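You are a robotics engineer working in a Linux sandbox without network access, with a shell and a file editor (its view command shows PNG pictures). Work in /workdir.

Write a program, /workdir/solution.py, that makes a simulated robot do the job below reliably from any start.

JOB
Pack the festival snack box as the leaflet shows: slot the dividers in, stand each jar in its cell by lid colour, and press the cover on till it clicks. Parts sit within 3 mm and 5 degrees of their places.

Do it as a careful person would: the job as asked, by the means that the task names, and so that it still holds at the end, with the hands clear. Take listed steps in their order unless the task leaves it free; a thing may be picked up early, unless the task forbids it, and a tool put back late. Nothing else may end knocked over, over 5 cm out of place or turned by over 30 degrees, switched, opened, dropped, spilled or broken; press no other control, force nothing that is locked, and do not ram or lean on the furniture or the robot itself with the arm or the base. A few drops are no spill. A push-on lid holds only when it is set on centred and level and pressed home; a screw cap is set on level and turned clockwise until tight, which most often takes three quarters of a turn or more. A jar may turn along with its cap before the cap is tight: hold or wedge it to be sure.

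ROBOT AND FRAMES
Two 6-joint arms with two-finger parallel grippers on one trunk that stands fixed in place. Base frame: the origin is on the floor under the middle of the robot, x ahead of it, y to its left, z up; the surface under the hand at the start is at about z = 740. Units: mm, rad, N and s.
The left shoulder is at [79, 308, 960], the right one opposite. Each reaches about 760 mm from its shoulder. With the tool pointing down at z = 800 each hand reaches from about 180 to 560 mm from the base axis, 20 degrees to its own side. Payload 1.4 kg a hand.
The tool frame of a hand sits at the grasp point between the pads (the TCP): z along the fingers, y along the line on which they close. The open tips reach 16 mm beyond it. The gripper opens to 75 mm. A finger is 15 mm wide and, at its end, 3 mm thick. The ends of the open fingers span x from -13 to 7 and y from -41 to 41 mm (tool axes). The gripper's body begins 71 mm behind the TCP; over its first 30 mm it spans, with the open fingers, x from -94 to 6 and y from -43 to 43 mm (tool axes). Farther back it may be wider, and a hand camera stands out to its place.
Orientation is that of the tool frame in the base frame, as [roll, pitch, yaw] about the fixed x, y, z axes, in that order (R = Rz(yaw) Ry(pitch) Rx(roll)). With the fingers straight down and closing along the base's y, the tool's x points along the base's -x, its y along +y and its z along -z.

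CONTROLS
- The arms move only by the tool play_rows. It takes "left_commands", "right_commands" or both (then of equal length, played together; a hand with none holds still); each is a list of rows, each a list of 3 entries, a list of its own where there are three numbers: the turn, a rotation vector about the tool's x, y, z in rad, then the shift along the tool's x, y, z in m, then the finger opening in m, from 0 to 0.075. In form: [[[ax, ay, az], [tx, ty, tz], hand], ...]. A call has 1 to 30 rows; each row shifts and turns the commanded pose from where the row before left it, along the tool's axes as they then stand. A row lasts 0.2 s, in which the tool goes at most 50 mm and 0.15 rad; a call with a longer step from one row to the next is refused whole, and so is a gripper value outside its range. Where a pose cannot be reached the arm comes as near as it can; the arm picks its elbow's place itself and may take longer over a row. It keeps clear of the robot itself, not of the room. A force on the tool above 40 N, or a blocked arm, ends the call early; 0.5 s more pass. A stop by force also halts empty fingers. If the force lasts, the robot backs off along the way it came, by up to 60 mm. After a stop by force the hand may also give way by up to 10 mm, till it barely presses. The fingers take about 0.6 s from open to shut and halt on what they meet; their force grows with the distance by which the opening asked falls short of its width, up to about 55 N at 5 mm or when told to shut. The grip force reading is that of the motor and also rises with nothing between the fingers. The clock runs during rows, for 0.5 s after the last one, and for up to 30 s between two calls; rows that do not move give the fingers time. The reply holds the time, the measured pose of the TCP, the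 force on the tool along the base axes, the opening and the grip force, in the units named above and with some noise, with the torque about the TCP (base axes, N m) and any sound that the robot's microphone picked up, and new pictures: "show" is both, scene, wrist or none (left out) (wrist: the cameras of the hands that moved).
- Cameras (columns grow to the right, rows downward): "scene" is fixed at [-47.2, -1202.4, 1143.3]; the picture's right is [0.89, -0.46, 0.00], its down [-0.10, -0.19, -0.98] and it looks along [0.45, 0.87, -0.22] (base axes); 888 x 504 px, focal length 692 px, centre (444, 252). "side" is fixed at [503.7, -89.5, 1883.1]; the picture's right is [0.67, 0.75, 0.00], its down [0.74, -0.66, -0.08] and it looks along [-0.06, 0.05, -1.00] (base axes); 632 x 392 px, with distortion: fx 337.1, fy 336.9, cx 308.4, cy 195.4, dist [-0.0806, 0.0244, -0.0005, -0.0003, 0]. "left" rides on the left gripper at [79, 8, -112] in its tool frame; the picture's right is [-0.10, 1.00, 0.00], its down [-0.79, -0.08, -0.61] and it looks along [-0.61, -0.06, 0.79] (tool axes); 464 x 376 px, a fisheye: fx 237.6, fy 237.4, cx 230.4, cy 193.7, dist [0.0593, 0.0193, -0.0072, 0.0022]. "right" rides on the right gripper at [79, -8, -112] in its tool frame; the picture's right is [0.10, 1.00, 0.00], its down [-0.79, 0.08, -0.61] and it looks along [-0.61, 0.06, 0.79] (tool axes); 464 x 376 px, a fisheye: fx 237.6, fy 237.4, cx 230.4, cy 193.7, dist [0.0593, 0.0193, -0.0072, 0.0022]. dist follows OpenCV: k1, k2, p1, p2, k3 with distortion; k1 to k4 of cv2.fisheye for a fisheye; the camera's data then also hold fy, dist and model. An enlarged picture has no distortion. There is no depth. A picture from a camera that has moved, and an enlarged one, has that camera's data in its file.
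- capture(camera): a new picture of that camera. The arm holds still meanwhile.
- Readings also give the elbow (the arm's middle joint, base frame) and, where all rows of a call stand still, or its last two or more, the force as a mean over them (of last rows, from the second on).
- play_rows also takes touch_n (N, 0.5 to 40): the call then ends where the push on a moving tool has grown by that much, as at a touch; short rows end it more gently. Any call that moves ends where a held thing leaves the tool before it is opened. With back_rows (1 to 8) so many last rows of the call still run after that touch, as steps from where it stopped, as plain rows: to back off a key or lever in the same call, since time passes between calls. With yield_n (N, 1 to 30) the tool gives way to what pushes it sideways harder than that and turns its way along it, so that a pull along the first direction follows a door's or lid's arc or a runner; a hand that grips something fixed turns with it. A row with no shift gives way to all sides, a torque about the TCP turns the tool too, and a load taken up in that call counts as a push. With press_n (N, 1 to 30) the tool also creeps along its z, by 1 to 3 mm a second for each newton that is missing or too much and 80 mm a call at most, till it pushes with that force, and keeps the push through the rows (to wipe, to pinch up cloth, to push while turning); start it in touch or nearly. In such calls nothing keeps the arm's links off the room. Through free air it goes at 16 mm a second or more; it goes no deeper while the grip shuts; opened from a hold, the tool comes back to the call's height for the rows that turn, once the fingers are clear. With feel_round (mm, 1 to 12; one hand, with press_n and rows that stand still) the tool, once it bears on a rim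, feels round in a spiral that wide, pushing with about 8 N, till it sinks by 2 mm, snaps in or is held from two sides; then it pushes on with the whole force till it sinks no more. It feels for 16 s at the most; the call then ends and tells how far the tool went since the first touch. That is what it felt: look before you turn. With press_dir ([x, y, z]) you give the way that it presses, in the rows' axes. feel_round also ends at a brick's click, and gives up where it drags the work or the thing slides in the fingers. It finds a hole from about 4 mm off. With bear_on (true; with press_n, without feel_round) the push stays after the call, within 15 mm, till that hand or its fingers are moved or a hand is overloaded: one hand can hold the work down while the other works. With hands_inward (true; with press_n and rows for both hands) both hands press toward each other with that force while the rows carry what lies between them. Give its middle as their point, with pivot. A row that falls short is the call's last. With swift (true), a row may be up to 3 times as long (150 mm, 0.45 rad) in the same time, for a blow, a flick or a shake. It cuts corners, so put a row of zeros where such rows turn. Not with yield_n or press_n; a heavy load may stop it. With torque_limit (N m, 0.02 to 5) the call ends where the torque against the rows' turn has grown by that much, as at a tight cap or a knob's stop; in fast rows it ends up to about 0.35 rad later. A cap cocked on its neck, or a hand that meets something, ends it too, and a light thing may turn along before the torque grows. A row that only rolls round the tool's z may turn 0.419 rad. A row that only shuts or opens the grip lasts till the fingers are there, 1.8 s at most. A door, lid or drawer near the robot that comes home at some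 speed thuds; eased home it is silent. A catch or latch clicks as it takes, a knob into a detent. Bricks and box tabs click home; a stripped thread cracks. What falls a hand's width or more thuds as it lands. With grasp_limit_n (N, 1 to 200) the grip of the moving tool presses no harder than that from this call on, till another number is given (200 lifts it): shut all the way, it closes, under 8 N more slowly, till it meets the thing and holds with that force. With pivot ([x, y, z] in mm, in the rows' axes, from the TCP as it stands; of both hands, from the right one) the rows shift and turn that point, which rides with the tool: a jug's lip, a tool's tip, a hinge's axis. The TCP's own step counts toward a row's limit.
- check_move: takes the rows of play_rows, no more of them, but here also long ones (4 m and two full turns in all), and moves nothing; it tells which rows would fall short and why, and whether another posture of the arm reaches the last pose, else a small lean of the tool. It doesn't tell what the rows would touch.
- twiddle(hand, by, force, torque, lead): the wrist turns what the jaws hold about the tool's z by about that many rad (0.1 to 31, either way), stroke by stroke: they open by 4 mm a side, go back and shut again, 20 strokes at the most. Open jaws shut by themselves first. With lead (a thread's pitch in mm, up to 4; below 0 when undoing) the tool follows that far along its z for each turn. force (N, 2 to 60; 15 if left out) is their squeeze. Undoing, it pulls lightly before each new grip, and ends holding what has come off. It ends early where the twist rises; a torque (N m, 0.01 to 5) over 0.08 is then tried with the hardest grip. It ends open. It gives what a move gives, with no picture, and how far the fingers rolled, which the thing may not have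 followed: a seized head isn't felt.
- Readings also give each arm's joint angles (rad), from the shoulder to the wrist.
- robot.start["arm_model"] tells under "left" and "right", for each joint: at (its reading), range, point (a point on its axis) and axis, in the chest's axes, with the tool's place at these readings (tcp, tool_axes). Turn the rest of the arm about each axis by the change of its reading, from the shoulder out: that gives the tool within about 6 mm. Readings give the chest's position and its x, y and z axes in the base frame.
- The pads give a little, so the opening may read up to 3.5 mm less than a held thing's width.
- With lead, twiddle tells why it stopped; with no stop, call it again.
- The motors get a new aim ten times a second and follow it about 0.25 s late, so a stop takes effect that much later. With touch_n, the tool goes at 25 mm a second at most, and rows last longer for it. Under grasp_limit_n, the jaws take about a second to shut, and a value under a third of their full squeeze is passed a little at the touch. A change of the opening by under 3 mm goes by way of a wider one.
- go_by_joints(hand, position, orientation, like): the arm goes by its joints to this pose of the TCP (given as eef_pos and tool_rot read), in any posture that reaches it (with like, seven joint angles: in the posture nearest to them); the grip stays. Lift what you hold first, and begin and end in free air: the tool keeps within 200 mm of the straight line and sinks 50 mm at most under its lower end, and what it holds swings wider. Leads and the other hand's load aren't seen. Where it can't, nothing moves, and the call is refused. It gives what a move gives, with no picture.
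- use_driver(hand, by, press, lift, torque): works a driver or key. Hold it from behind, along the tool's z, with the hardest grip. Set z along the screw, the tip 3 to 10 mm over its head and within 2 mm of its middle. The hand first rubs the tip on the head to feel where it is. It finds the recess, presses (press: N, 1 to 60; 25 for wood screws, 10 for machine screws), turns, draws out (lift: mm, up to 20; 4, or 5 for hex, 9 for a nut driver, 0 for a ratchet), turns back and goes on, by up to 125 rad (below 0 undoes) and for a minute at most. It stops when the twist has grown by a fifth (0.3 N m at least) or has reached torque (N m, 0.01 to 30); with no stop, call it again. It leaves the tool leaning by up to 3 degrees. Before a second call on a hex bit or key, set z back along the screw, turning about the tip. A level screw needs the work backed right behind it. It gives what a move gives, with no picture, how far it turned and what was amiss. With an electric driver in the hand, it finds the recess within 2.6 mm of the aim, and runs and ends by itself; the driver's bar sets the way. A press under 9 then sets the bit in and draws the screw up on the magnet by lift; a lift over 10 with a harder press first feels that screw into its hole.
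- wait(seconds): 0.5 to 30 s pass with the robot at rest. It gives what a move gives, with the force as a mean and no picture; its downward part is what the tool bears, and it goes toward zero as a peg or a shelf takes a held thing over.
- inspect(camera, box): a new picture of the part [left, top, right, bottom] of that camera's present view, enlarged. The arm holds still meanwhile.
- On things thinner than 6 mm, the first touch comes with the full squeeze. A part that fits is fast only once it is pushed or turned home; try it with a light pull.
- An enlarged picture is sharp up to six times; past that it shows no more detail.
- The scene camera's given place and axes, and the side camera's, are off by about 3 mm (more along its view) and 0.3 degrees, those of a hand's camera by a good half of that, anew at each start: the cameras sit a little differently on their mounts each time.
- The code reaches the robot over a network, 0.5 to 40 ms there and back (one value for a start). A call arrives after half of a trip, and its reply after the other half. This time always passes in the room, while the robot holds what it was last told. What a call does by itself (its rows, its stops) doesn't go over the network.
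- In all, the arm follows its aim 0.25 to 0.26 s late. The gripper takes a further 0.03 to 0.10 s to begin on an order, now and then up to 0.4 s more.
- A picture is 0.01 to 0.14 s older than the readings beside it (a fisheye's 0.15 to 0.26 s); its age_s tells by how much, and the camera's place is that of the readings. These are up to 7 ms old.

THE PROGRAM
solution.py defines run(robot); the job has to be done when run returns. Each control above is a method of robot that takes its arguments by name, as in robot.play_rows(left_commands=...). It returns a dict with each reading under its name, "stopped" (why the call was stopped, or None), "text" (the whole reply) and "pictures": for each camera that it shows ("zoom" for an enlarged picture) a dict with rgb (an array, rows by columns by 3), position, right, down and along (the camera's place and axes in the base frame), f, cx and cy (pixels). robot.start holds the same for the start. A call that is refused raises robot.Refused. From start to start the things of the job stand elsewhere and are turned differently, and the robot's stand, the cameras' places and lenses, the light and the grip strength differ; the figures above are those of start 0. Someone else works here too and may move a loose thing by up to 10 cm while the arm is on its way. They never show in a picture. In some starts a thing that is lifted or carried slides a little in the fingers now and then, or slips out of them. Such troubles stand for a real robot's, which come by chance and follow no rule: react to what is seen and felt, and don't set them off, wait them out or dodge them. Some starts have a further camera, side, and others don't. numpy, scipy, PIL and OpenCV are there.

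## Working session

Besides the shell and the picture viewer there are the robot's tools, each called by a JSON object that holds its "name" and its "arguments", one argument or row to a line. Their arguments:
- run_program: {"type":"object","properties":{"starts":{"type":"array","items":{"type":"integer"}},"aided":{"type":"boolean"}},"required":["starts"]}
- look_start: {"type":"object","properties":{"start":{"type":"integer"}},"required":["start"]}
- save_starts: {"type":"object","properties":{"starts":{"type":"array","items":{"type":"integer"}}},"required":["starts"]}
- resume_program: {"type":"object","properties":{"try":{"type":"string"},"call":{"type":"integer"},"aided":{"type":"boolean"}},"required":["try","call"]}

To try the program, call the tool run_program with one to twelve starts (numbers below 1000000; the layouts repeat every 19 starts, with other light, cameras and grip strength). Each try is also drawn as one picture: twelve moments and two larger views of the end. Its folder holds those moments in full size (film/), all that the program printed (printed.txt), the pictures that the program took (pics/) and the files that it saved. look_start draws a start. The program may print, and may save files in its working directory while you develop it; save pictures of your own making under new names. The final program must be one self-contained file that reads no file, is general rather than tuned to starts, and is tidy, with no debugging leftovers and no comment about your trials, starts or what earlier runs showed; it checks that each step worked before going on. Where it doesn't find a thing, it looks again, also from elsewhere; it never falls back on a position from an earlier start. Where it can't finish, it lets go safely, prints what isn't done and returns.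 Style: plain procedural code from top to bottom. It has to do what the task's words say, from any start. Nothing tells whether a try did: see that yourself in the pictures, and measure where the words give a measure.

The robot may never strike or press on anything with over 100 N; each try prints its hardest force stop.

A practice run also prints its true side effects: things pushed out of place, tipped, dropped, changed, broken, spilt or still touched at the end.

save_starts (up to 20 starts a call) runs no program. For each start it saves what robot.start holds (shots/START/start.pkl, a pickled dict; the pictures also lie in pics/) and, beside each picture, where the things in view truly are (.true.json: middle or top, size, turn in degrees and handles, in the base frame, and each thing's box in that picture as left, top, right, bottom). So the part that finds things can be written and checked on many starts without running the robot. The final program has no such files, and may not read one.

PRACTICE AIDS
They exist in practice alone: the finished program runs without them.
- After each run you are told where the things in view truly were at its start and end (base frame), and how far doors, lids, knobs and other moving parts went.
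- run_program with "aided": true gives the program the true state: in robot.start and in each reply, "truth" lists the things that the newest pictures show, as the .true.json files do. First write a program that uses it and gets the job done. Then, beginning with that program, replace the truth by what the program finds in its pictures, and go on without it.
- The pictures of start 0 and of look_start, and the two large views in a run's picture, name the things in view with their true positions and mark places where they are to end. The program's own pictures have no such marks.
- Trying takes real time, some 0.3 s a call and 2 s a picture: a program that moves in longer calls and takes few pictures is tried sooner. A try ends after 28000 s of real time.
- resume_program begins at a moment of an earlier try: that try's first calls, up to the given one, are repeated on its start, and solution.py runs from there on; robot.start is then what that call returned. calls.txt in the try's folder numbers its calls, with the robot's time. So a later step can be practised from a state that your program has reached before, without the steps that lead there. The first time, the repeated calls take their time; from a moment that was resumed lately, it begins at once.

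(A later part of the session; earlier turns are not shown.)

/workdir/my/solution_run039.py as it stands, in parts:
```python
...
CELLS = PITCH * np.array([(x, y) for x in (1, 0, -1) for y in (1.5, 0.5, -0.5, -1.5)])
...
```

View /workdir/runs/039_start158/film.png

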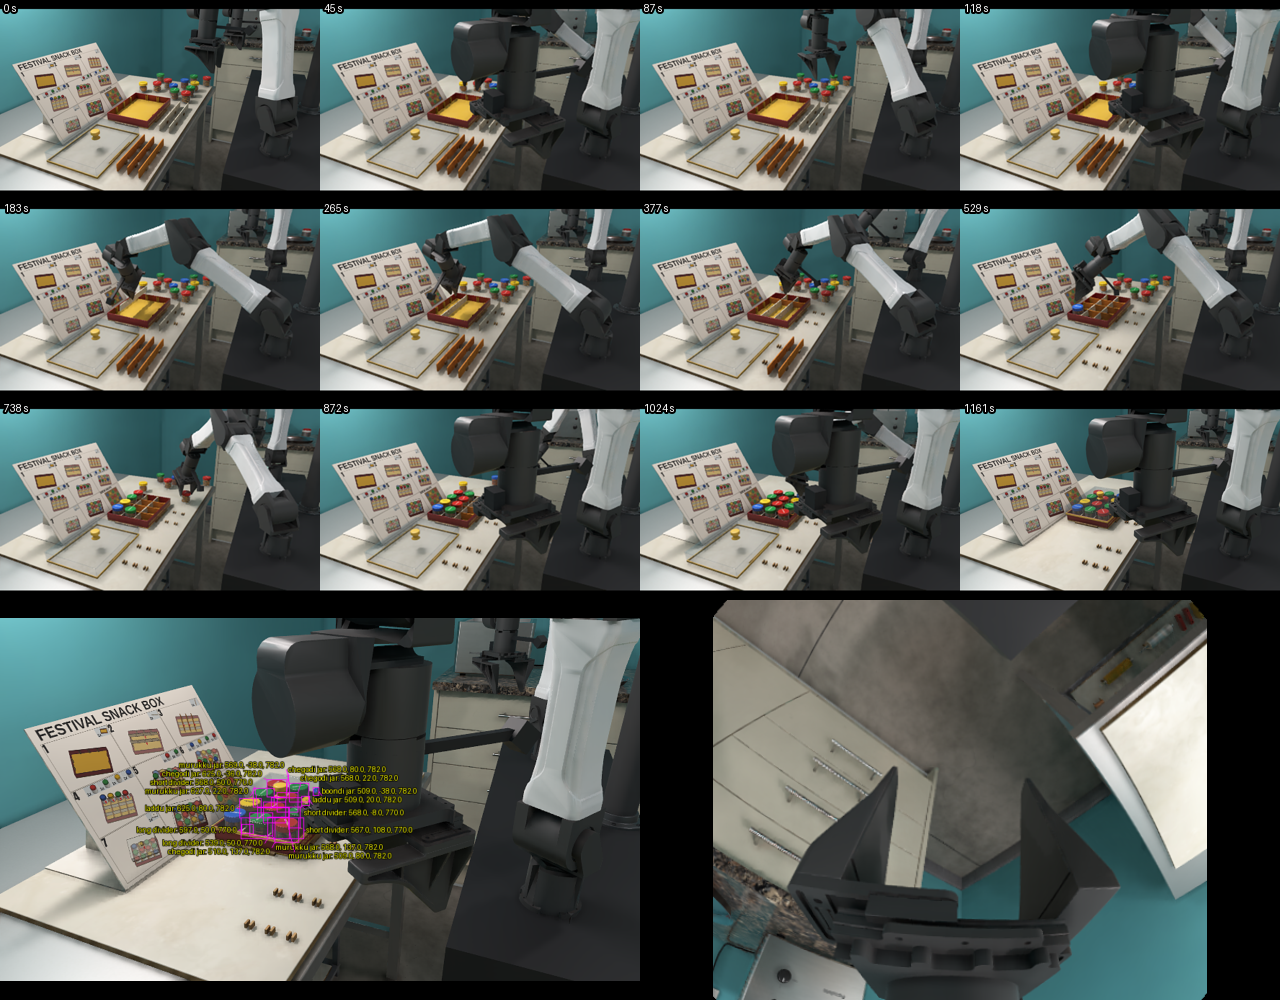

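```bash
cd /workdir && cat > my/ver.py <<'E'
import sys,numpy as np
COL='BYGRGRRGRGYB';CELLS=58*np.array([(x,y) for x in (1,0,-1) for y in (1.5,.5,-.5,-1.5)])
for l in sys.stdin:
    if not l.strip(): continue
    s,*v=l.split();P=np.array([list(map(float,p.split(','))) for p in v]);assert len(P)==16
    c=np.array([P[:2,0].mean(),P[2:5,1].mean()]);P=P-c
    dv=max(min(np.hypot(*(p-q)) for q in [(29,0),(-29,0),(0,58),(0,0),(0,-58)]) for p in P[:5])
    d=np.linalg.norm(P[5:,None]-CELLS,axis=2);k=d.argmin(1)
    print(s,'box',c,'dividers %.1f jars %.1f'%(dv,d.min(1).max()),'colours',''.join(COL[i] for i in k)=='BYGRGRRGRGY','cells',len(set(k)),'unlisted cell',set(range(12))-set(k))
E
python my/ver.py <<'E'
158 597,50 539,50 567,108 568,50 568,-8 509,-38 509,20 568,137 568,22 627,22 510,137 625,-36 509,80 568,80 569,-38 625,80
159 546,200 488,200 516,142 517,200 517,257 459,113 458,171 576,170 461,287 516,288 516,228 517,171 459,229 575,112 516,112 576,229
160 496,51 438,50 467,-8 467,50 467,108 410,-36 525,79 467,137 468,80 525,22 467,21 410,137 468,-37 526,-37 409,80 410,21
161 496,50 438,50 467,-8 467,50 467,107 410,-37 525,79 468,137 467,80 526,21 409,138 468,21 468,-37 525,-38 409,80 410,20
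162 496,150 438,150 467,92 467,150 467,208 408,64 408,120 468,238 467,122 525,121 409,237 468,179 409,179 526,62 467,62 526,179
163 546,50 488,50 517,50 517,109 517,-8 459,-36 575,79 517,137 576,-37 575,23 519,21 460,137 518,-37 517,80 459,80 459,21
164 546,50 488,50 517,-8 517,50 517,108 461,-37 576,79 518,137 575,-38 576,21 460,137 517,20 518,-37 517,80 458,79 458,21
165 496,51 438,51 467,-7 467,51 467,109 409,-37 526,79 467,138 408,138 525,22 468,22 467,80 409,79 525,-37 467,-36 409,21
166 496,50 438,50 467,-8 467,50 467,108 410,-36 525,79 409,78 409,138 467,137 467,21 467,80 467,-37 525,-37 525,22 410,22
167 597,50 539,50 568,108 568,50 568,-8 509,-37 510,21 569,137 625,-37 568,-38 567,21 509,137 510,78 567,79 625,19 627,79
168 597,100 539,100 568,42 568,100 568,158 510,14 511,71 569,188 625,13 626,72 510,187 568,71 511,128 568,128 568,13 626,128
169 546,50 488,50 517,50 517,108 516,-8 459,-37 575,78 517,137 517,21 575,21 458,138 576,-37 517,-37 517,80 459,80 459,22
E
cat > my/last.py <<'E'
import sys,glob,os,cv2,numpy as np
for back,out in ((2,'a'),(1,'b')):
    ims=[]
    for d in sorted(glob.glob(f'/workdir/runs/{sys.argv[1]}_start*')):
        fs=sorted(glob.glob(d+'/pics/*_zoom.png'),key=lambda f:int(os.path.basename(f).split('_')[0]))
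        im=cv2.resize(cv2.imread(fs[-back]),(400,400),interpolation=cv2.INTER_AREA);cv2.putText(im,d.split('start')[1],(4,392),0,.7,(0,255,255),2);ims.append(im)
    while len(ims)%4: ims.append(ims[0]*0)
    cv2.imwrite(f'/workdir/my/{out}.png',np.vstack([np.hstack(ims[i:i+4]) for i in range(0,len(ims),4)]))
E
python my/last.py 039
```

```text
158 box [568.  50.] dividers 1.0 jars 1.4 colours True cells 11 unlisted cell {0}
159 box [517.         199.66666667] dividers 1.1 jars 2.0 colours True cells 11 unlisted cell {0}
160 box [467.  50.] dividers 1.0 jars 1.4 colours True cells 11 unlisted cell {0}
161 box [467.          49.66666667] dividers 0.7 jars 1.3 colours True cells 11 unlisted cell {0}
162 box [467. 150.] dividers 0.0 jars 1.4 colours True cells 11 unlisted cell {0}
163 box [517.          50.33333333] dividers 0.7 jars 2.0 colours True cells 11 unlisted cell {0}
164 box [517.  50.] dividers 0.0 jars 2.0 colours True cells 11 unlisted cell {0}
165 box [467.  51.] dividers 0.0 jars 1.4 colours True cells 11 unlisted cell {0}
166 box [467.  50.] dividers 0.0 jars 1.4 colours True cells 11 unlisted cell {0}
167 box [568.  50.] dividers 0.0 jars 2.2 colours True cells 11 unlisted cell {0}
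168 box [568. 100.] dividers 0.0 jars 1.4 colours True cells 11 unlisted cell {0}
169 box [517.  50.] dividers 1.0 jars 1.4 colours True cells 11 unlisted cell {0}
```

View /workdir/my/b.png

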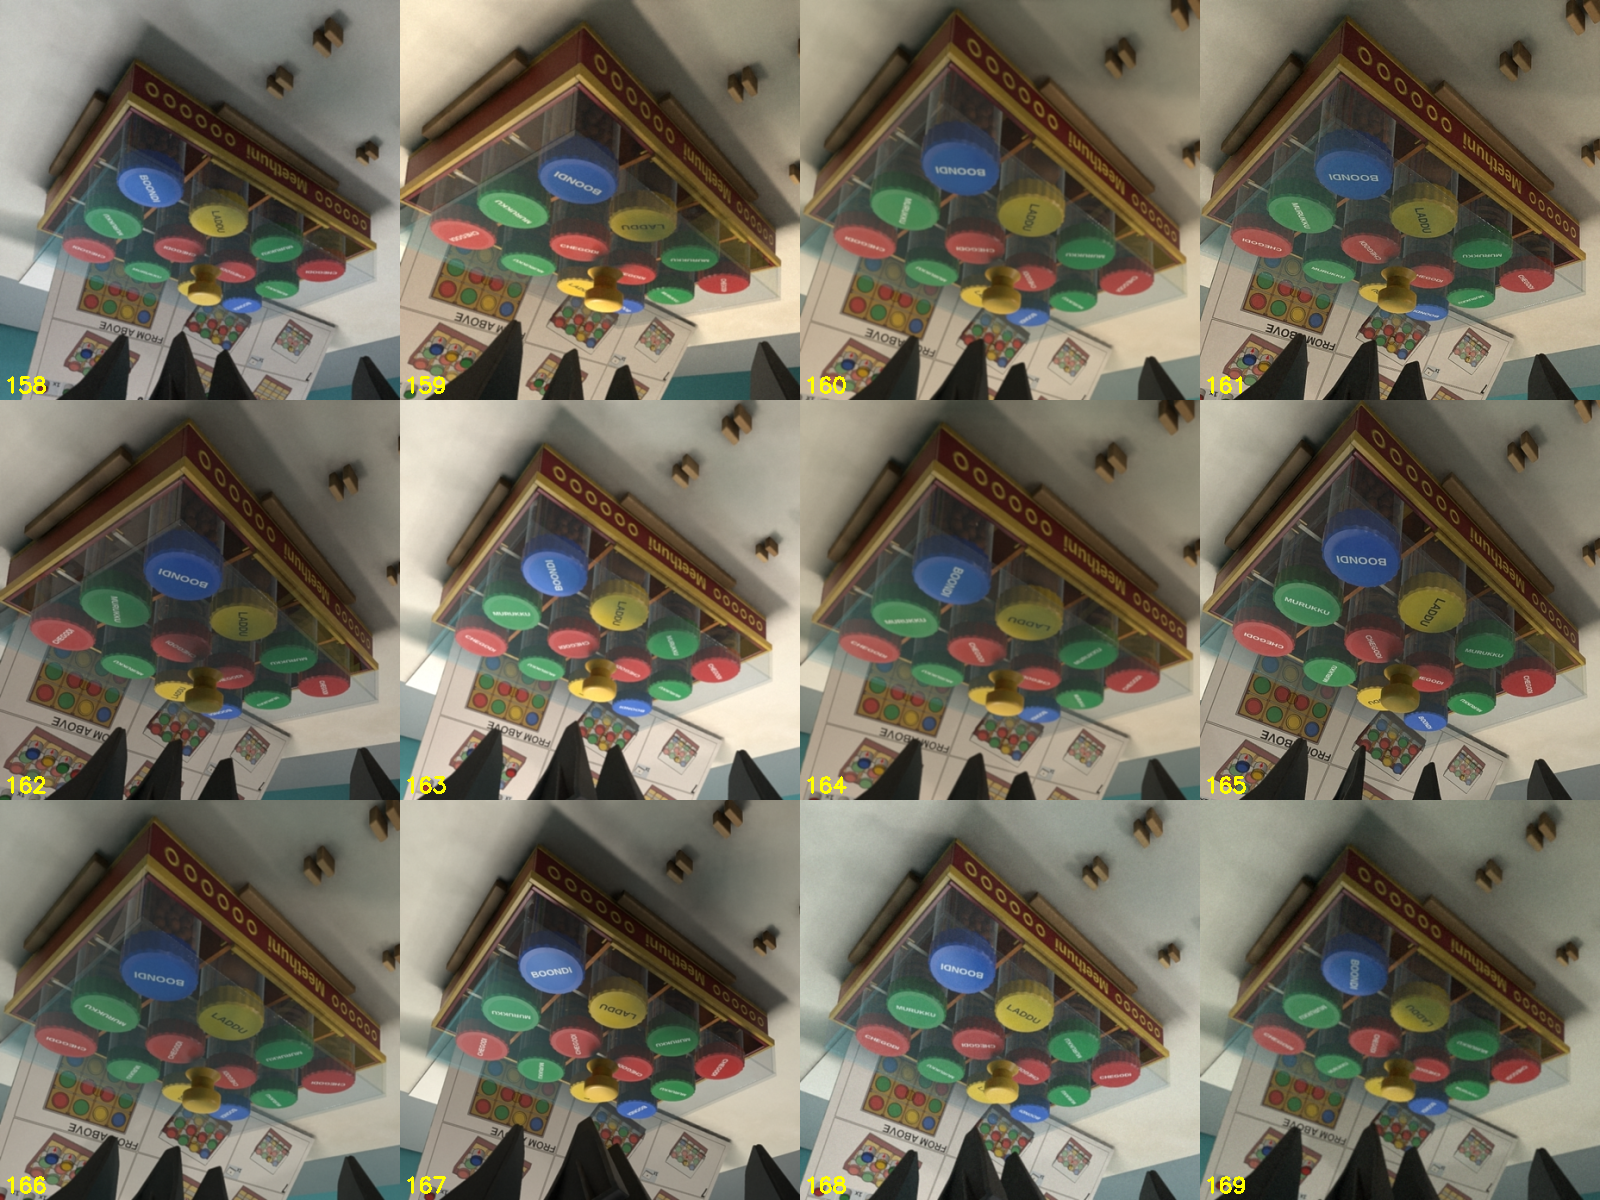

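```bash
cd /workdir && cat > my/ev.py <<'E'
import sys,glob
for d in sorted(glob.glob(f'/workdir/runs/{sys.argv[1]}_start*')):
    C=[l.split() for l in open(d+'/calls.txt')]
    print(d.split('/')[-1],len(C),'joints',[int(c[0]) for c in C if c[3]=='go_by_joints'],'long gaps',[(int(b[0]),round(float(b[1])-float(a[1]))) for a,b in zip(C,C[1:]) if float(b[1])-float(a[1])>14],'extra',[' '.join(c) for c in C if len(c)>4][:3])
E
python my/ev.py 039
```

```text
039_start158 464 joints [457, 458] long gaps [] extra []
039_start159 476 joints [469, 470] long gaps [] extra []
039_start160 454 joints [447, 448] long gaps [] extra []
039_start161 384 joints [377, 378] long gaps [] extra []
039_start162 420 joints [413, 414] long gaps [] extra []
039_start163 400 joints [393, 394] long gaps [] extra []
039_start164 408 joints [401, 402] long gaps [] extra []
039_start165 457 joints [450, 451] long gaps [] extra []
039_start166 415 joints [205, 206, 408, 409] long gaps [] extra []
039_start167 408 joints [401, 402] long gaps [] extra []
039_start168 471 joints [464, 465] long gaps [] extra []
039_start169 372 joints [365, 366] long gaps [] extra []
```

{"name": "run_program", "arguments": {
  "starts": [170,171,172,173,174,175,176,177,178,179,180,181]
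}}

```text
start 170: the program ran to its end; ended at 979 s after 395 calls; force stops 0; side effects: none; picture: runs/040_start170/film.png
truly, at the start (base frame, mm): long divider middle [342.0, 150.0, 766.0], turned -90.0 degrees; long divider middle [380.0, 150.0, 766.0], turned -90.0 degrees; short divider middle [332.0, 430.0, 766.0], turned -90.0 degrees; short divider middle [367.0, 430.0, 766.0], turned -90.0 degrees; short divider middle [402.0, 430.0, 766.0], turned -90.0 degrees; boondi jar middle [454.0, -168.0, 778.0], turned -14.0 degrees; laddu jar middle [546.0, -66.0, 778.0], turned -172.0 degrees; murukku jar middle [372.0, -100.0, 778.0], turned -90.0 degrees; chegodi jar middle [582.0, -177.0, 778.0], turned 166.0 degrees; murukku jar middle [462.0, -25.0, 778.0], turned -90.0 degrees; chegodi jar middle [385.0, -239.0, 778.0], turned -6.0 degrees; chegodi jar middle [636.0, -89.0, 778.0], turned -139.0 degrees; murukku jar middle [462.0, -250.0, 778.0], turned -90.0 degrees; chegodi jar middle [372.0, -25.0, 778.0], turned -90.0 degrees; murukku jar middle [528.0, -286.0, 778.0], turned -31.0 degrees; laddu jar middle [371.0, -164.0, 778.0], turned 10.0 degrees
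truly, at the end (base frame, mm): long divider middle [546.0, 150.0, 770.0], turned -90.0 degrees; long divider middle [488.0, 150.0, 770.0], turned -90.0 degrees; short divider middle [517.0, 92.0, 770.0], turned 180.0 degrees; short divider middle [517.0, 150.0, 770.0], turned 180.0 degrees; short divider middle [517.0, 208.0, 770.0], turned 180.0 degrees; boondi jar middle [460.0, 63.0, 782.0], turned -1.0 degrees; laddu jar middle [459.0, 122.0, 782.0], turned -174.0 degrees; murukku jar middle [516.0, 237.0, 782.0], turned 13.0 degrees; chegodi jar middle [458.0, 237.0, 782.0], turned 135.0 degrees; murukku jar middle [575.0, 120.0, 782.0], turned -92.0 degrees; chegodi jar middle [518.0, 179.0, 782.0], turned -8.0 degrees; chegodi jar middle [516.0, 122.0, 782.0], turned -110.0 degrees; murukku jar middle [460.0, 179.0, 782.0], turned -2.0 degrees; chegodi jar middle [575.0, 63.0, 782.0], turned -92.0 degrees; murukku jar middle [517.0, 63.0, 782.0], turned -2.0 degrees; laddu jar middle [576.0, 178.0, 782.0], turned 23.0 degrees
The box is packed and its cover has clicked.

start 171: the program ran to its end; ended at 1083 s after 448 calls; force stops 0; side effects: none; picture: runs/040_start171/film.png
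truly, at the start (base frame, mm): long divider middle [392.0, 0.0, 766.0], turned -90.0 degrees; long divider middle [430.0, 0.0, 766.0], turned -90.0 degrees; short divider middle [382.0, 280.0, 766.0], turned -90.0 degrees; short divider middle [417.0, 280.0, 766.0], turned -90.0 degrees; short divider middle [452.0, 280.0, 766.0], turned -90.0 degrees; boondi jar middle [512.0, -325.0, 778.0], turned -90.0 degrees; laddu jar middle [680.0, -200.0, 778.0], turned 146.0 degrees; murukku jar middle [422.0, -250.0, 778.0], turned -90.0 degrees; chegodi jar middle [602.0, -325.0, 778.0], turned -90.0 degrees; murukku jar middle [512.0, -175.0, 778.0], turned -90.0 degrees; chegodi jar middle [447.0, -407.0, 778.0], turned 117.0 degrees; chegodi jar middle [670.0, -281.0, 778.0], turned -43.0 degrees; murukku jar middle [539.0, -391.0, 778.0], turned 131.0 degrees; chegodi jar middle [422.0, -175.0, 778.0], turned -90.0 degrees; murukku jar middle [697.0, -365.0, 778.0], turned 57.0 degrees; laddu jar middle [422.0, -325.0, 778.0], turned -90.0 degrees
truly, at the end (base frame, mm): long divider middle [539.0, -1.0, 770.0], turned -90.0 degrees; long divider middle [597.0, -1.0, 770.0], turned -90.0 degrees; short divider middle [568.0, 57.0, 770.0], turned 180.0 degrees; short divider middle [568.0, 0.0, 770.0], turned 180.0 degrees; short divider middle [568.0, -58.0, 770.0], turned 180.0 degrees; boondi jar middle [627.0, 86.0, 782.0], turned -106.0 degrees; laddu jar middle [626.0, 29.0, 782.0], turned 146.0 degrees; murukku jar middle [510.0, 30.0, 782.0], turned -76.0 degrees; chegodi jar middle [625.0, -88.0, 782.0], turned -46.0 degrees; murukku jar middle [568.0, -87.0, 782.0], turned -61.0 degrees; chegodi jar middle [567.0, -29.0, 782.0], turned -154.0 degrees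; chegodi jar middle [568.0, 27.0, 782.0], turned -14.0 degrees; murukku jar middle [567.0, 87.0, 782.0], turned 145.0 degrees; chegodi jar middle [510.0, 87.0, 782.0], turned -90.0 degrees; murukku jar middle [625.0, -30.0, 782.0], turned 87.0 degrees; laddu jar middle [509.0, -30.0, 782.0], turned -69.0 degrees
The box is packed and its cover has clicked.

start 172: the program ran to its end; ended at 1053 s after 438 calls; force stops 0; side effects: none; picture: runs/040_start172/film.png
truly, at the start (base frame, mm): long divider middle [392.0, 150.0, 766.0], turned -90.0 degrees; long divider middle [430.0, 150.0, 766.0], turned -90.0 degrees; short divider middle [382.0, 430.0, 766.0], turned -90.0 degrees; short divider middle [417.0, 430.0, 766.0], turned -90.0 degrees; short divider middle [452.0, 430.0, 766.0], turned -90.0 degrees; boondi jar middle [512.0, -175.0, 778.0], turned -90.0 degrees; laddu jar middle [602.0, -25.0, 778.0], turned -90.0 degrees; murukku jar middle [422.0, -100.0, 778.0], turned -90.0 degrees; chegodi jar middle [667.0, -116.0, 778.0], turned -1.0 degrees; murukku jar middle [483.0, -8.0, 778.0], turned -13.0 degrees; chegodi jar middle [410.0, -267.0, 778.0], turned 103.0 degrees; chegodi jar middle [664.0, -42.0, 778.0], turned 86.0 degrees; murukku jar middle [512.0, -250.0, 778.0], turned -90.0 degrees; chegodi jar middle [422.0, -25.0, 778.0], turned -90.0 degrees; murukku jar middle [612.0, -201.0, 778.0], turned 34.0 degrees; laddu jar middle [441.0, -174.0, 778.0], turned 163.0 degrees
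truly, at the end (base frame, mm): long divider middle [596.0, 150.0, 770.0], turned -90.0 degrees; long divider middle [538.0, 150.0, 770.0], turned 90.0 degrees; short divider middle [567.0, 92.0, 770.0], turned 180.0 degrees; short divider middle [567.0, 150.0, 770.0], turned 180.0 degrees; short divider middle [567.0, 208.0, 770.0], turned 180.0 degrees; boondi jar middle [509.0, 64.0, 782.0], turned -60.0 degrees; laddu jar middle [508.0, 121.0, 782.0], turned -75.0 degrees; murukku jar middle [625.0, 121.0, 782.0], turned -90.0 degrees; chegodi jar middle [566.0, 120.0, 782.0], turned 14.0 degrees; murukku jar middle [567.0, 236.0, 782.0], turned -18.0 degrees; chegodi jar middle [567.0, 179.0, 782.0], turned -167.0 degrees; chegodi jar middle [509.0, 237.0, 782.0], turned -124.0 degrees; murukku jar middle [509.0, 179.0, 782.0], turned 0.0 degrees; chegodi jar middle [625.0, 64.0, 782.0], turned -135.0 degrees; murukku jar middle [566.0, 63.0, 782.0], turned 79.0 degrees; laddu jar middle [625.0, 179.0, 782.0], turned 163.0 degrees
The box is packed and its cover has clicked.

start 173: the program ran to its end; ended at 1083 s after 439 calls; force stops 0; side effects: none; picture: runs/040_start173/film.png
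truly, at the start (base frame, mm): long divider middle [392.0, 0.0, 766.0], turned -90.0 degrees; long divider middle [430.0, 0.0, 766.0], turned -90.0 degrees; short divider middle [382.0, 280.0, 766.0], turned -90.0 degrees; short divider middle [417.0, 280.0, 766.0], turned -90.0 degrees; short divider middle [452.0, 280.0, 766.0], turned -90.0 degrees; boondi jar middle [522.0, -333.0, 778.0], turned -6.0 degrees; laddu jar middle [571.0, -185.0, 778.0], turned 55.0 degrees; murukku jar middle [422.0, -250.0, 778.0], turned -90.0 degrees; chegodi jar middle [692.0, -274.0, 778.0], turned -67.0 degrees; murukku jar middle [499.0, -187.0, 778.0], turned 171.0 degrees; chegodi jar middle [442.0, -427.0, 778.0], turned 101.0 degrees; chegodi jar middle [602.0, -250.0, 778.0], turned -90.0 degrees; murukku jar middle [512.0, -400.0, 778.0], turned -90.0 degrees; chegodi jar middle [435.0, -179.0, 778.0], turned 85.0 degrees; murukku jar middle [644.0, -352.0, 778.0], turned 93.0 degrees; laddu jar middle [422.0, -325.0, 778.0], turned -90.0 degrees
truly, at the end (base frame, mm): long divider middle [597.0, -1.0, 770.0], turned -90.0 degrees; long divider middle [539.0, 0.0, 770.0], turned -90.0 degrees; short divider middle [568.0, 57.0, 770.0], turned 0.0 degrees; short divider middle [569.0, 0.0, 770.0], turned 0.0 degrees; short divider middle [568.0, -59.0, 770.0], turned 0.0 degrees; boondi jar middle [510.0, -87.0, 782.0], turned -155.0 degrees; laddu jar middle [626.0, 28.0, 782.0], turned 116.0 degrees; murukku jar middle [510.0, 30.0, 782.0], turned -44.0 degrees; chegodi jar middle [511.0, 87.0, 782.0], turned -6.0 degrees; murukku jar middle [569.0, -88.0, 782.0], turned -143.0 degrees; chegodi jar middle [568.0, -29.0, 782.0], turned 162.0 degrees; chegodi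 jar middle [626.0, -87.0, 782.0], turned -45.0 degrees; murukku jar middle [567.0, 87.0, 782.0], turned 16.0 degrees; chegodi jar middle [568.0, 28.0, 782.0], turned 86.0 degrees; murukku jar middle [627.0, -30.0, 782.0], turned 124.0 degrees; laddu jar middle [510.0, -29.0, 782.0], turned -59.0 degrees
The box is packed and its cover has clicked.

start 174: the program ran to its end; ended at 928 s after 389 calls; force stops 0; side effects: none; picture: runs/040_start174/film.png
truly, at the start (base frame, mm): long divider middle [292.0, 0.0, 766.0], turned -90.0 degrees; long divider middle [330.0, 0.0, 766.0], turned -90.0 degrees; short divider middle [282.0, 280.0, 766.0], turned -90.0 degrees; short divider middle [317.0, 280.0, 766.0], turned -90.0 degrees; short divider middle [352.0, 280.0, 766.0], turned -90.0 degrees; boondi jar middle [412.0, -325.0, 778.0], turned -90.0 degrees; laddu jar middle [546.0, -171.0, 778.0], turned 176.0 degrees; murukku jar middle [347.0, -242.0, 778.0], turned 1.0 degrees; chegodi jar middle [482.0, -313.0, 778.0], turned -42.0 degrees; murukku jar middle [445.0, -192.0, 778.0], turned 92.0 degrees; chegodi jar middle [264.0, -390.0, 778.0], turned 137.0 degrees; chegodi jar middle [583.0, -267.0, 778.0], turned -72.0 degrees; murukku jar middle [423.0, -428.0, 778.0], turned -118.0 degrees; chegodi jar middle [322.0, -175.0, 778.0], turned -90.0 degrees; murukku jar middle [545.0, -430.0, 778.0], turned -134.0 degrees; laddu jar middle [294.0, -315.0, 778.0], turned 2.0 degrees
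truly, at the end (base frame, mm): long divider middle [496.0, 0.0, 770.0], turned -90.0 degrees; long divider middle [438.0, 0.0, 770.0], turned -90.0 degrees; short divider middle [467.0, 0.0, 770.0], turned 0.0 degrees; short divider middle [468.0, 58.0, 770.0], turned 0.0 degrees; short divider middle [468.0, -58.0, 770.0], turned 0.0 degrees; boondi jar middle [526.0, 87.0, 782.0], turned -90.0 degrees; laddu jar middle [525.0, 29.0, 782.0], turned -155.0 degrees; murukku jar middle [467.0, -89.0, 782.0], turned -45.0 degrees; chegodi jar middle [526.0, -88.0, 782.0], turned 92.0 degrees; murukku jar middle [525.0, -29.0, 782.0], turned 121.0 degrees; chegodi jar middle [409.0, 87.0, 782.0], turned -149.0 degrees; chegodi jar middle [467.0, 28.0, 782.0], turned -27.0 degrees; murukku jar middle [410.0, 29.0, 782.0], turned -133.0 degrees; chegodi jar middle [467.0, -30.0, 782.0], turned -76.0 degrees; murukku jar middle [467.0, 87.0, 782.0], turned -74.0 degrees; laddu jar middle [410.0, -29.0, 782.0], turned -28.0 degrees
The box is packed and its cover has clicked.

start 175: the program ran to its end; ended at 1081 s after 430 calls; force stops 0; side effects: none; picture: runs/040_start175/film.png
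truly, at the start (base frame, mm): long divider middle [292.0, 50.0, 766.0], turned -90.0 degrees; long divider middle [330.0, 50.0, 766.0], turned -90.0 degrees; short divider middle [282.0, 330.0, 766.0], turned -90.0 degrees; short divider middle [317.0, 330.0, 766.0], turned -90.0 degrees; short divider middle [352.0, 330.0, 766.0], turned -90.0 degrees; boondi jar middle [412.0, -275.0, 778.0], turned -90.0 degrees; laddu jar middle [475.0, -123.0, 778.0], turned -90.0 degrees; murukku jar middle [322.0, -200.0, 778.0], turned -90.0 degrees; chegodi jar middle [483.0, -286.0, 778.0], turned -179.0 degrees; murukku jar middle [412.0, -125.0, 778.0], turned -90.0 degrees; chegodi jar middle [271.0, -365.0, 778.0], turned -75.0 degrees; chegodi jar middle [575.0, -260.0, 778.0], turned -105.0 degrees; murukku jar middle [364.0, -363.0, 778.0], turned -77.0 degrees; chegodi jar middle [322.0, -125.0, 778.0], turned -90.0 degrees; murukku jar middle [554.0, -386.0, 778.0], turned -70.0 degrees; laddu jar middle [322.0, -275.0, 778.0], turned -90.0 degrees
truly, at the end (base frame, mm): long divider middle [496.0, 50.0, 770.0], turned -90.0 degrees; long divider middle [438.0, 50.0, 770.0], turned -90.0 degrees; short divider middle [467.0, -9.0, 770.0], turned 180.0 degrees; short divider middle [468.0, 50.0, 770.0], turned 180.0 degrees; short divider middle [467.0, 108.0, 770.0], turned 180.0 degrees; boondi jar middle [409.0, -36.0, 782.0], turned -119.0 degrees; laddu jar middle [525.0, 78.0, 782.0], turned -90.0 degrees; murukku jar middle [468.0, 137.0, 782.0], turned -89.0 degrees; chegodi jar middle [467.0, 79.0, 782.0], turned -134.0 degrees; murukku jar middle [526.0, 22.0, 782.0], turned -89.0 degrees; chegodi jar middle [467.0, 21.0, 782.0], turned -14.0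 degrees; chegodi jar middle [408.0, 136.0, 782.0], turned -59.0 degrees; murukku jar middle [467.0, -36.0, 782.0], turned 43.0 degrees; chegodi jar middle [526.0, -38.0, 782.0], turned -74.0 degrees; murukku jar middle [408.0, 79.0, 782.0], turned -24.0 degrees; laddu jar middle [408.0, 21.0, 782.0], turned -119.0 degrees
The box is packed and its cover has clicked.

start 176: the program ran to its end; ended at 1188 s after 479 calls; force stops 0; side effects: none; picture: runs/040_start176/film.png
truly, at the start (base frame, mm): long divider middle [392.0, 150.0, 766.0], turned -90.0 degrees; long divider middle [430.0, 150.0, 766.0], turned -90.0 degrees; short divider middle [382.0, 430.0, 766.0], turned -90.0 degrees; short divider middle [417.0, 430.0, 766.0], turned -90.0 degrees; short divider middle [452.0, 430.0, 766.0], turned -90.0 degrees; boondi jar middle [512.0, -175.0, 778.0], turned -90.0 degrees; laddu jar middle [688.0, -50.0, 778.0], turned -77.0 degrees; murukku jar middle [422.0, -100.0, 778.0], turned -90.0 degrees; chegodi jar middle [602.0, -175.0, 778.0], turned -90.0 degrees; murukku jar middle [531.0, -31.0, 778.0], turned 10.0 degrees; chegodi jar middle [409.0, -267.0, 778.0], turned -163.0 degrees; chegodi jar middle [693.0, -138.0, 778.0], turned -102.0 degrees; murukku jar middle [512.0, -250.0, 778.0], turned -90.0 degrees; chegodi jar middle [422.0, -25.0, 778.0], turned -90.0 degrees; murukku jar middle [624.0, -269.0, 778.0], turned -167.0 degrees; laddu jar middle [445.0, -163.0, 778.0], turned 176.0 degrees
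truly, at the end (base frame, mm): long divider middle [597.0, 150.0, 770.0], turned -90.0 degrees; long divider middle [538.0, 150.0, 770.0], turned -90.0 degrees; short divider middle [567.0, 91.0, 770.0], turned 180.0 degrees; short divider middle [567.0, 150.0, 770.0], turned 180.0 degrees; short divider middle [567.0, 208.0, 770.0], turned 180.0 degrees; boondi jar middle [626.0, 236.0, 782.0], turned -73.0 degrees; laddu jar middle [510.0, 121.0, 782.0], turned -30.0 degrees; murukku jar middle [627.0, 121.0, 782.0], turned -88.0 degrees; chegodi jar middle [511.0, 237.0, 782.0], turned -103.0 degrees; murukku jar middle [569.0, 237.0, 782.0], turned -18.0 degrees; chegodi jar middle [568.0, 179.0, 782.0], turned -71.0 degrees; chegodi jar middle [568.0, 121.0, 782.0], turned -71.0 degrees; murukku jar middle [510.0, 178.0, 782.0], turned -103.0 degrees; chegodi jar middle [625.0, 62.0, 782.0], turned -118.0 degrees; murukku jar middle [568.0, 63.0, 782.0], turned -105.0 degrees; laddu jar middle [627.0, 178.0, 782.0], turned -107.0 degrees
The box is packed and its cover has clicked.

start 177: the program ran to its end; ended at 1267 s after 516 calls; force stops 0; side effects: none; picture: runs/040_start177/film.png
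truly, at the start (base frame, mm): long divider middle [392.0, 50.0, 766.0], turned -90.0 degrees; long divider middle [430.0, 50.0, 766.0], turned -90.0 degrees; short divider middle [382.0, 330.0, 766.0], turned -90.0 degrees; short divider middle [417.0, 330.0, 766.0], turned -90.0 degrees; short divider middle [452.0, 330.0, 766.0], turned -90.0 degrees; boondi jar middle [484.0, -298.0, 778.0], turned 4.0 degrees; laddu jar middle [667.0, -167.0, 778.0], turned 30.0 degrees; murukku jar middle [422.0, -200.0, 778.0], turned -90.0 degrees; chegodi jar middle [568.0, -265.0, 778.0], turned -108.0 degrees; murukku jar middle [483.0, -140.0, 778.0], turned 93.0 degrees; chegodi jar middle [384.0, -382.0, 778.0], turned -51.0 degrees; chegodi jar middle [602.0, -200.0, 778.0], turned -90.0 degrees; murukku jar middle [458.0, -383.0, 778.0], turned -95.0 degrees; chegodi jar middle [422.0, -125.0, 778.0], turned -90.0 degrees; murukku jar middle [642.0, -337.0, 778.0], turned 167.0 degrees; laddu jar middle [422.0, -275.0, 778.0], turned -90.0 degrees
truly, at the end (base frame, mm): long divider middle [596.0, 50.0, 770.0], turned -90.0 degrees; long divider middle [538.0, 50.0, 770.0], turned -90.0 degrees; short divider middle [567.0, 108.0, 770.0], turned 180.0 degrees; short divider middle [568.0, 50.0, 770.0], turned 180.0 degrees; short divider middle [567.0, -8.0, 770.0], turned -180.0 degrees; boondi jar middle [510.0, -37.0, 782.0], turned 34.0 degrees; laddu jar middle [509.0, 20.0, 782.0], turned 113.0 degrees; murukku jar middle [567.0, 137.0, 782.0], turned -89.0 degrees; chegodi jar middle [568.0, 21.0, 782.0], turned -77.0 degrees; murukku jar middle [626.0, 22.0, 782.0], turned 95.0 degrees; chegodi jar middle [511.0, 137.0, 782.0], turned 70.0 degrees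; chegodi jar middle [625.0, -36.0, 782.0], turned -14.0 degrees; murukku jar middle [510.0, 79.0, 782.0], turned -18.0 degrees; chegodi jar middle [568.0, 78.0, 782.0], turned -89.0 degrees; murukku jar middle [567.0, -38.0, 782.0], turned -131.0 degrees; laddu jar middle [625.0, 79.0, 782.0], turned 0.0 degrees
The box is packed and its cover has clicked.

start 178: the program ran to its end; ended at 1060 s after 424 calls; force stops 0; side effects: none; picture: runs/040_start178/film.png
truly, at the start (base frame, mm): long divider middle [342.0, 200.0, 766.0], turned -90.0 degrees; long divider middle [380.0, 200.0, 766.0], turned -90.0 degrees; short divider middle [332.0, 480.0, 766.0], turned -90.0 degrees; short divider middle [367.0, 480.0, 766.0], turned -90.0 degrees; short divider middle [402.0, 480.0, 766.0], turned -90.0 degrees; boondi jar middle [462.0, -125.0, 778.0], turned -90.0 degrees; laddu jar middle [552.0, 25.0, 778.0], turned -90.0 degrees; murukku jar middle [372.0, -50.0, 778.0], turned -90.0 degrees; chegodi jar middle [636.0, -132.0, 778.0], turned -28.0 degrees; murukku jar middle [466.0, 42.0, 778.0], turned 10.0 degrees; chegodi jar middle [356.0, -225.0, 778.0], turned 26.0 degrees; chegodi jar middle [578.0, -43.0, 778.0], turned 152.0 degrees; murukku jar middle [444.0, -223.0, 778.0], turned -124.0 degrees; chegodi jar middle [367.0, 12.0, 778.0], turned -9.0 degrees; murukku jar middle [561.0, -152.0, 778.0], turned -100.0 degrees; laddu jar middle [381.0, -136.0, 778.0], turned 88.0 degrees
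truly, at the end (base frame, mm): long divider middle [546.0, 200.0, 770.0], turned 90.0 degrees; long divider middle [488.0, 200.0, 770.0], turned -90.0 degrees; short divider middle [517.0, 142.0, 770.0], turned 180.0 degrees; short divider middle [517.0, 200.0, 770.0], turned 180.0 degrees; short divider middle [517.0, 258.0, 770.0], turned 180.0 degrees; boondi jar middle [460.0, 114.0, 782.0], turned -75.0 degrees; laddu jar middle [460.0, 171.0, 782.0], turned -30.0 degrees; murukku jar middle [517.0, 288.0, 782.0], turned 0.0 degrees; chegodi jar middle [460.0, 288.0, 782.0], turned 62.0 degrees; murukku jar middle [576.0, 172.0, 782.0], turned -5.0 degrees; chegodi jar middle [517.0, 230.0, 782.0], turned 115.0 degrees; chegodi jar middle [519.0, 171.0, 782.0], turned -148.0 degrees; murukku jar middle [459.0, 229.0, 782.0], turned -19.0 degrees; chegodi jar middle [575.0, 114.0, 782.0], turned -9.0 degrees; murukku jar middle [518.0, 113.0, 782.0], turned -100.0 degrees; laddu jar middle [576.0, 230.0, 782.0], turned 89.0 degrees
The box is packed and its cover has clicked.

start 179: the program ran to its end; ended at 1040 s after 423 calls; force stops 0; side effects: none; picture: runs/040_start179/film.png
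truly, at the start (base frame, mm): long divider middle [292.0, 50.0, 766.0], turned -90.0 degrees; long divider middle [330.0, 50.0, 766.0], turned -90.0 degrees; short divider middle [282.0, 330.0, 766.0], turned -90.0 degrees; short divider middle [317.0, 330.0, 766.0], turned -90.0 degrees; short divider middle [352.0, 330.0, 766.0], turned -90.0 degrees; boondi jar middle [412.0, -275.0, 778.0], turned -90.0 degrees; laddu jar middle [535.0, -124.0, 778.0], turned 39.0 degrees; murukku jar middle [322.0, -200.0, 778.0], turned -90.0 degrees; chegodi jar middle [515.0, -289.0, 778.0], turned -163.0 degrees; murukku jar middle [412.0, -125.0, 778.0], turned -90.0 degrees; chegodi jar middle [298.0, -369.0, 778.0], turned -105.0 degrees; chegodi jar middle [485.0, -214.0, 778.0], turned -5.0 degrees; murukku jar middle [383.0, -344.0, 778.0], turned -98.0 degrees; chegodi jar middle [322.0, -125.0, 778.0], turned -90.0 degrees; murukku jar middle [534.0, -383.0, 778.0], turned -90.0 degrees; laddu jar middle [276.0, -287.0, 778.0], turned 65.0 degrees
truly, at the end (base frame, mm): long divider middle [496.0, 50.0, 770.0], turned -90.0 degrees; long divider middle [438.0, 50.0, 770.0], turned -90.0 degrees; short divider middle [467.0, -8.0, 770.0], turned -180.0 degrees; short divider middle [467.0, 50.0, 770.0], turned -180.0 degrees; short divider middle [467.0, 108.0, 770.0], turned -180.0 degrees; boondi jar middle [410.0, -36.0, 782.0], turned -45.0 degrees; laddu jar middle [525.0, 79.0, 782.0], turned 68.0 degrees; murukku jar middle [468.0, 138.0, 782.0], turned -91.0 degrees; chegodi jar middle [526.0, -37.0, 782.0], turned -118.0 degrees; murukku jar middle [468.0, -37.0, 782.0], turned -1.0 degrees; chegodi jar middle [468.0, 21.0, 782.0], turned -46.0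 degrees; chegodi jar middle [467.0, 80.0, 782.0], turned 24.0 degrees; murukku jar middle [410.0, 80.0, 782.0], turned -69.0 degrees; chegodi jar middle [410.0, 137.0, 782.0], turned -86.0 degrees; murukku jar middle [526.0, 20.0, 782.0], turned -45.0 degrees; laddu jar middle [410.0, 20.0, 782.0], turned 34.0 degrees
The box is packed and its cover has clicked.

start 180: the program ran to its end; ended at 1017 s after 415 calls; force stops 0; side effects: none; picture: runs/040_start180/film.png
truly, at the start (base frame, mm): long divider middle [292.0, 50.0, 766.0], turned -90.0 degrees; long divider middle [330.0, 50.0, 766.0], turned -90.0 degrees; short divider middle [282.0, 330.0, 766.0], turned -90.0 degrees; short divider middle [317.0, 330.0, 766.0], turned -90.0 degrees; short divider middle [352.0, 330.0, 766.0], turned -90.0 degrees; boondi jar middle [412.0, -275.0, 778.0], turned -90.0 degrees; laddu jar middle [502.0, -125.0, 778.0], turned -90.0 degrees; murukku jar middle [303.0, -204.0, 778.0], turned -3.0 degrees; chegodi jar middle [557.0, -288.0, 778.0], turned 66.0 degrees; murukku jar middle [397.0, -121.0, 778.0], turned 101.0 degrees; chegodi jar middle [346.0, -324.0, 778.0], turned -14.0 degrees; chegodi jar middle [551.0, -209.0, 778.0], turned -145.0 degrees; murukku jar middle [412.0, -350.0, 778.0], turned -90.0 degrees; chegodi jar middle [322.0, -125.0, 778.0], turned -90.0 degrees; murukku jar middle [477.0, -358.0, 778.0], turned -68.0 degrees; laddu jar middle [264.0, -284.0, 778.0], turned 84.0 degrees
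truly, at the end (base frame, mm): long divider middle [496.0, 50.0, 770.0], turned -90.0 degrees; long divider middle [438.0, 50.0, 770.0], turned -90.0 degrees; short divider middle [467.0, -8.0, 770.0], turned 180.0 degrees; short divider middle [467.0, 50.0, 770.0], turned 180.0 degrees; short divider middle [468.0, 108.0, 770.0], turned -180.0 degrees; boondi jar middle [410.0, -36.0, 782.0], turned -44.0 degrees; laddu jar middle [526.0, 80.0, 782.0], turned -88.0 degrees; murukku jar middle [468.0, 136.0, 782.0], turned 104.0 degrees; chegodi jar middle [467.0, 81.0, 782.0], turned 112.0 degrees; murukku jar middle [527.0, 21.0, 782.0], turned 102.0 degrees; chegodi jar middle [467.0, 21.0, 782.0], turned 32.0 degrees; chegodi jar middle [409.0, 138.0, 782.0], turned -113.0 degrees; murukku jar middle [468.0, -37.0, 782.0], turned 46.0 degrees; chegodi jar middle [526.0, -38.0, 782.0], turned -74.0 degrees; murukku jar middle [410.0, 80.0, 782.0], turned -36.0 degrees; laddu jar middle [410.0, 21.0, 782.0], turned 56.0 degrees
The box is packed and its cover has clicked.

start 181: the program ran to its end; ended at 923 s after 383 calls; force stops 0; side effects: none; picture: runs/040_start181/film.png
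truly, at the start (base frame, mm): long divider middle [292.0, 150.0, 766.0], turned -90.0 degrees; long divider middle [330.0, 150.0, 766.0], turned -90.0 degrees; short divider middle [282.0, 430.0, 766.0], turned -90.0 degrees; short divider middle [317.0, 430.0, 766.0], turned -90.0 degrees; short divider middle [352.0, 430.0, 766.0], turned -90.0 degrees; boondi jar middle [412.0, -175.0, 778.0], turned -90.0 degrees; laddu jar middle [590.0, -41.0, 778.0], turned 54.0 degrees; murukku jar middle [322.0, -100.0, 778.0], turned -90.0 degrees; chegodi jar middle [587.0, -154.0, 778.0], turned -117.0 degrees; murukku jar middle [412.0, -25.0, 778.0], turned -90.0 degrees; chegodi jar middle [334.0, -287.0, 778.0], turned -34.0 degrees; chegodi jar middle [497.0, -59.0, 778.0], turned 174.0 degrees; murukku jar middle [412.0, -250.0, 778.0], turned -90.0 degrees; chegodi jar middle [348.0, -14.0, 778.0], turned -171.0 degrees; murukku jar middle [490.0, -226.0, 778.0], turned -17.0 degrees; laddu jar middle [347.0, -183.0, 778.0], turned -167.0 degrees
truly, at the end (base frame, mm): long divider middle [496.0, 150.0, 770.0], turned -90.0 degrees; long divider middle [438.0, 150.0, 770.0], turned -90.0 degrees; short divider middle [467.0, 92.0, 770.0], turned 180.0 degrees; short divider middle [467.0, 150.0, 770.0], turned 180.0 degrees; short divider middle [467.0, 208.0, 770.0], turned 180.0 degrees; boondi jar middle [409.0, 63.0, 782.0], turned -60.0 degrees; laddu jar middle [410.0, 121.0, 782.0], turned 54.0 degrees; murukku jar middle [468.0, 237.0, 782.0], turned 1.0 degrees; chegodi jar middle [468.0, 122.0, 782.0], turned -87.0 degrees; murukku jar middle [525.0, 121.0, 782.0], turned -90.0 degrees; chegodi jar middle [410.0, 238.0, 782.0], turned 70.0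 degrees; chegodi jar middle [468.0, 179.0, 782.0], turned 174.0 degrees; murukku jar middle [410.0, 180.0, 782.0], turned 0.0 degrees; chegodi jar middle [527.0, 63.0, 782.0], turned -172.0 degrees; murukku jar middle [468.0, 63.0, 782.0], turned 43.0 degrees; laddu jar middle [526.0, 179.0, 782.0], turned -152.0 degrees
The box is packed and its cover has clicked.
```

```bash
cd /workdir && python my/ver.py <<'E'
170 546,150 488,150 517,92 517,150 517,208 460,63 459,122 516,237 458,237 575,120 518,179 516,122 460,179 575,63 517,63 576,178
171 539,-1 597,-1 568,57 568,0 568,-58 627,86 626,29 510,30 625,-88 568,-87 567,-29 568,27 567,87 510,87 625,-30 509,-30
172 596,150 538,150 567,92 567,150 567,208 509,64 508,121 625,121 566,120 567,236 567,179 509,237 509,179 625,64 566,63 625,179
173 597,-1 539,0 568,57 569,0 568,-59 510,-87 626,28 510,30 511,87 569,-88 568,-29 626,-87 567,87 568,28 627,-30 510,-29
174 496,0 438,0 467,0 468,58 468,-58 526,87 525,29 467,-89 526,-88 525,-29 409,87 467,28 410,29 467,-30 467,87 410,-29
175 496,50 438,50 467,-9 468,50 467,108 409,-36 525,78 468,137 467,79 526,22 467,21 408,136 467,-36 526,-38 408,79 408,21
176 597,150 538,150 567,91 567,150 567,208 626,236 510,121 627,121 511,237 569,237 568,179 568,121 510,178 625,62 568,63 627,178
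177 596,50 538,50 567,108 568,50 567,-8 510,-37 509,20 567,137 568,21 626,22 511,137 625,-36 510,79 568,78 567,-38 625,79
178 546,200 488,200 517,142 517,200 517,258 460,114 460,171 517,288 460,288 576,172 517,230 519,171 459,229 575,114 518,113 576,230
179 496,50 438,50 467,-8 467,50 467,108 410,-36 525,79 468,138 526,-37 468,-37 468,21 467,80 410,80 410,137 526,20 410,20
180 496,50 438,50 467,-8 467,50 468,108 410,-36 526,80 468,136 467,81 527,21 467,21 409,138 468,-37 526,-38 410,80 410,21
181 496,150 438,150 467,92 467,150 467,208 409,63 410,121 468,237 468,122 525,121 410,238 468,179 410,180 527,63 468,63 526,179
E
python my/ev.py 040; python my/last.py 040; sed -n 198,222p runs/039_start166/calls.txt | tr '\n' ';'; ls runs/039_start166/pics | sed -n 75,100p | tr '\n' ' '
```

```text
170 box [517. 150.] dividers 0.0 jars 1.4 colours True cells 11 unlisted cell {0}
171 box [ 5.68000000e+02 -3.33333333e-01] dividers 0.7 jars 1.7 colours True cells 11 unlisted cell {11}
172 box [567. 150.] dividers 0.0 jars 1.4 colours True cells 11 unlisted cell {0}
173 box [568.          -0.66666667] dividers 1.2 jars 1.7 colours True cells 11 unlisted cell {0}
174 box [467.   0.] dividers 1.0 jars 2.0 colours True cells 11 unlisted cell {11}
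175 box [467.          49.66666667] dividers 1.1 jars 1.7 colours True cells 11 unlisted cell {0}
176 box [567.5        149.66666667] dividers 0.8 jars 1.6 colours True cells 11 unlisted cell {11}
177 box [567.  50.] dividers 1.0 jars 2.0 colours True cells 11 unlisted cell {0}
178 box [517. 200.] dividers 0.0 jars 2.0 colours True cells 11 unlisted cell {0}
179 box [467.  50.] dividers 0.0 jars 1.4 colours True cells 11 unlisted cell {0}
180 box [467.  50.] dividers 1.0 jars 2.0 colours True cells 11 unlisted cell {0}
181 box [467. 150.] dividers 0.0 jars 2.0 colours True cells 11 unlisted cell {0}
040_start170 395 joints [388, 389] long gaps [] extra []
040_start171 448 joints [441, 442] long gaps [] extra []
040_start172 438 joints [431, 432] long gaps [] extra []
040_start173 439 joints [432, 433] long gaps [] extra []
040_start174 389 joints [382, 383] long gaps [] extra []
040_start175 430 joints [423, 424] long gaps [] extra []
040_start176 479 joints [472, 473] long gaps [] extra []
040_start177 516 joints [509, 510] long gaps [] extra []
040_start178 424 joints [417, 418] long gaps [] extra []
040_start179 423 joints [416, 417] long gaps [] extra []
040_start180 415 joints [408, 409] long gaps [] extra []
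040_start181 383 joints [376, 377] long gaps [] extra []
198 511.5 s inspect;199 518.4 s play_rows;200 518.4 s inspect;201 521.3 s play_rows;202 521.3 s inspect;203 522.8 s play_rows;204 525.8 s play_rows;205 526.5 s go_by_joints;206 527.3 s go_by_joints;207 533.8 s play_rows;208 535.0 s play_rows;209 539.5 s play_rows;210 539.5 s inspect;211 543.3 s play_rows;212 543.3 s inspect;213 548.8 s play_rows;214 548.9 s inspect;215 557.4 s play_rows;216 563.9 s play_rows;217 566.3 s play_rows;218 566.3 s inspect;219 569.2 s play_rows;220 569.2 s inspect;221 570.8 s play_rows;222 576.7 s play_rows;118_zoom.json 118_zoom.png 123_zoom.json 123_zoom.png 125_zoom.json 125_zoom.png 131_zoom.json 131_zoom.png 132_zoom.json 132_zoom.png 139_zoom.json 139_zoom.png 140_zoom.json 140_zoom.png 145_zoom.json 145_zoom.png 147_zoom.json 147_zoom.png 153_zoom.json 153_zoom.png 154_zoom.json 154_zoom.png 156_zoom.json 156_zoom.png 157_zoom.json 157_zoom.png 
```

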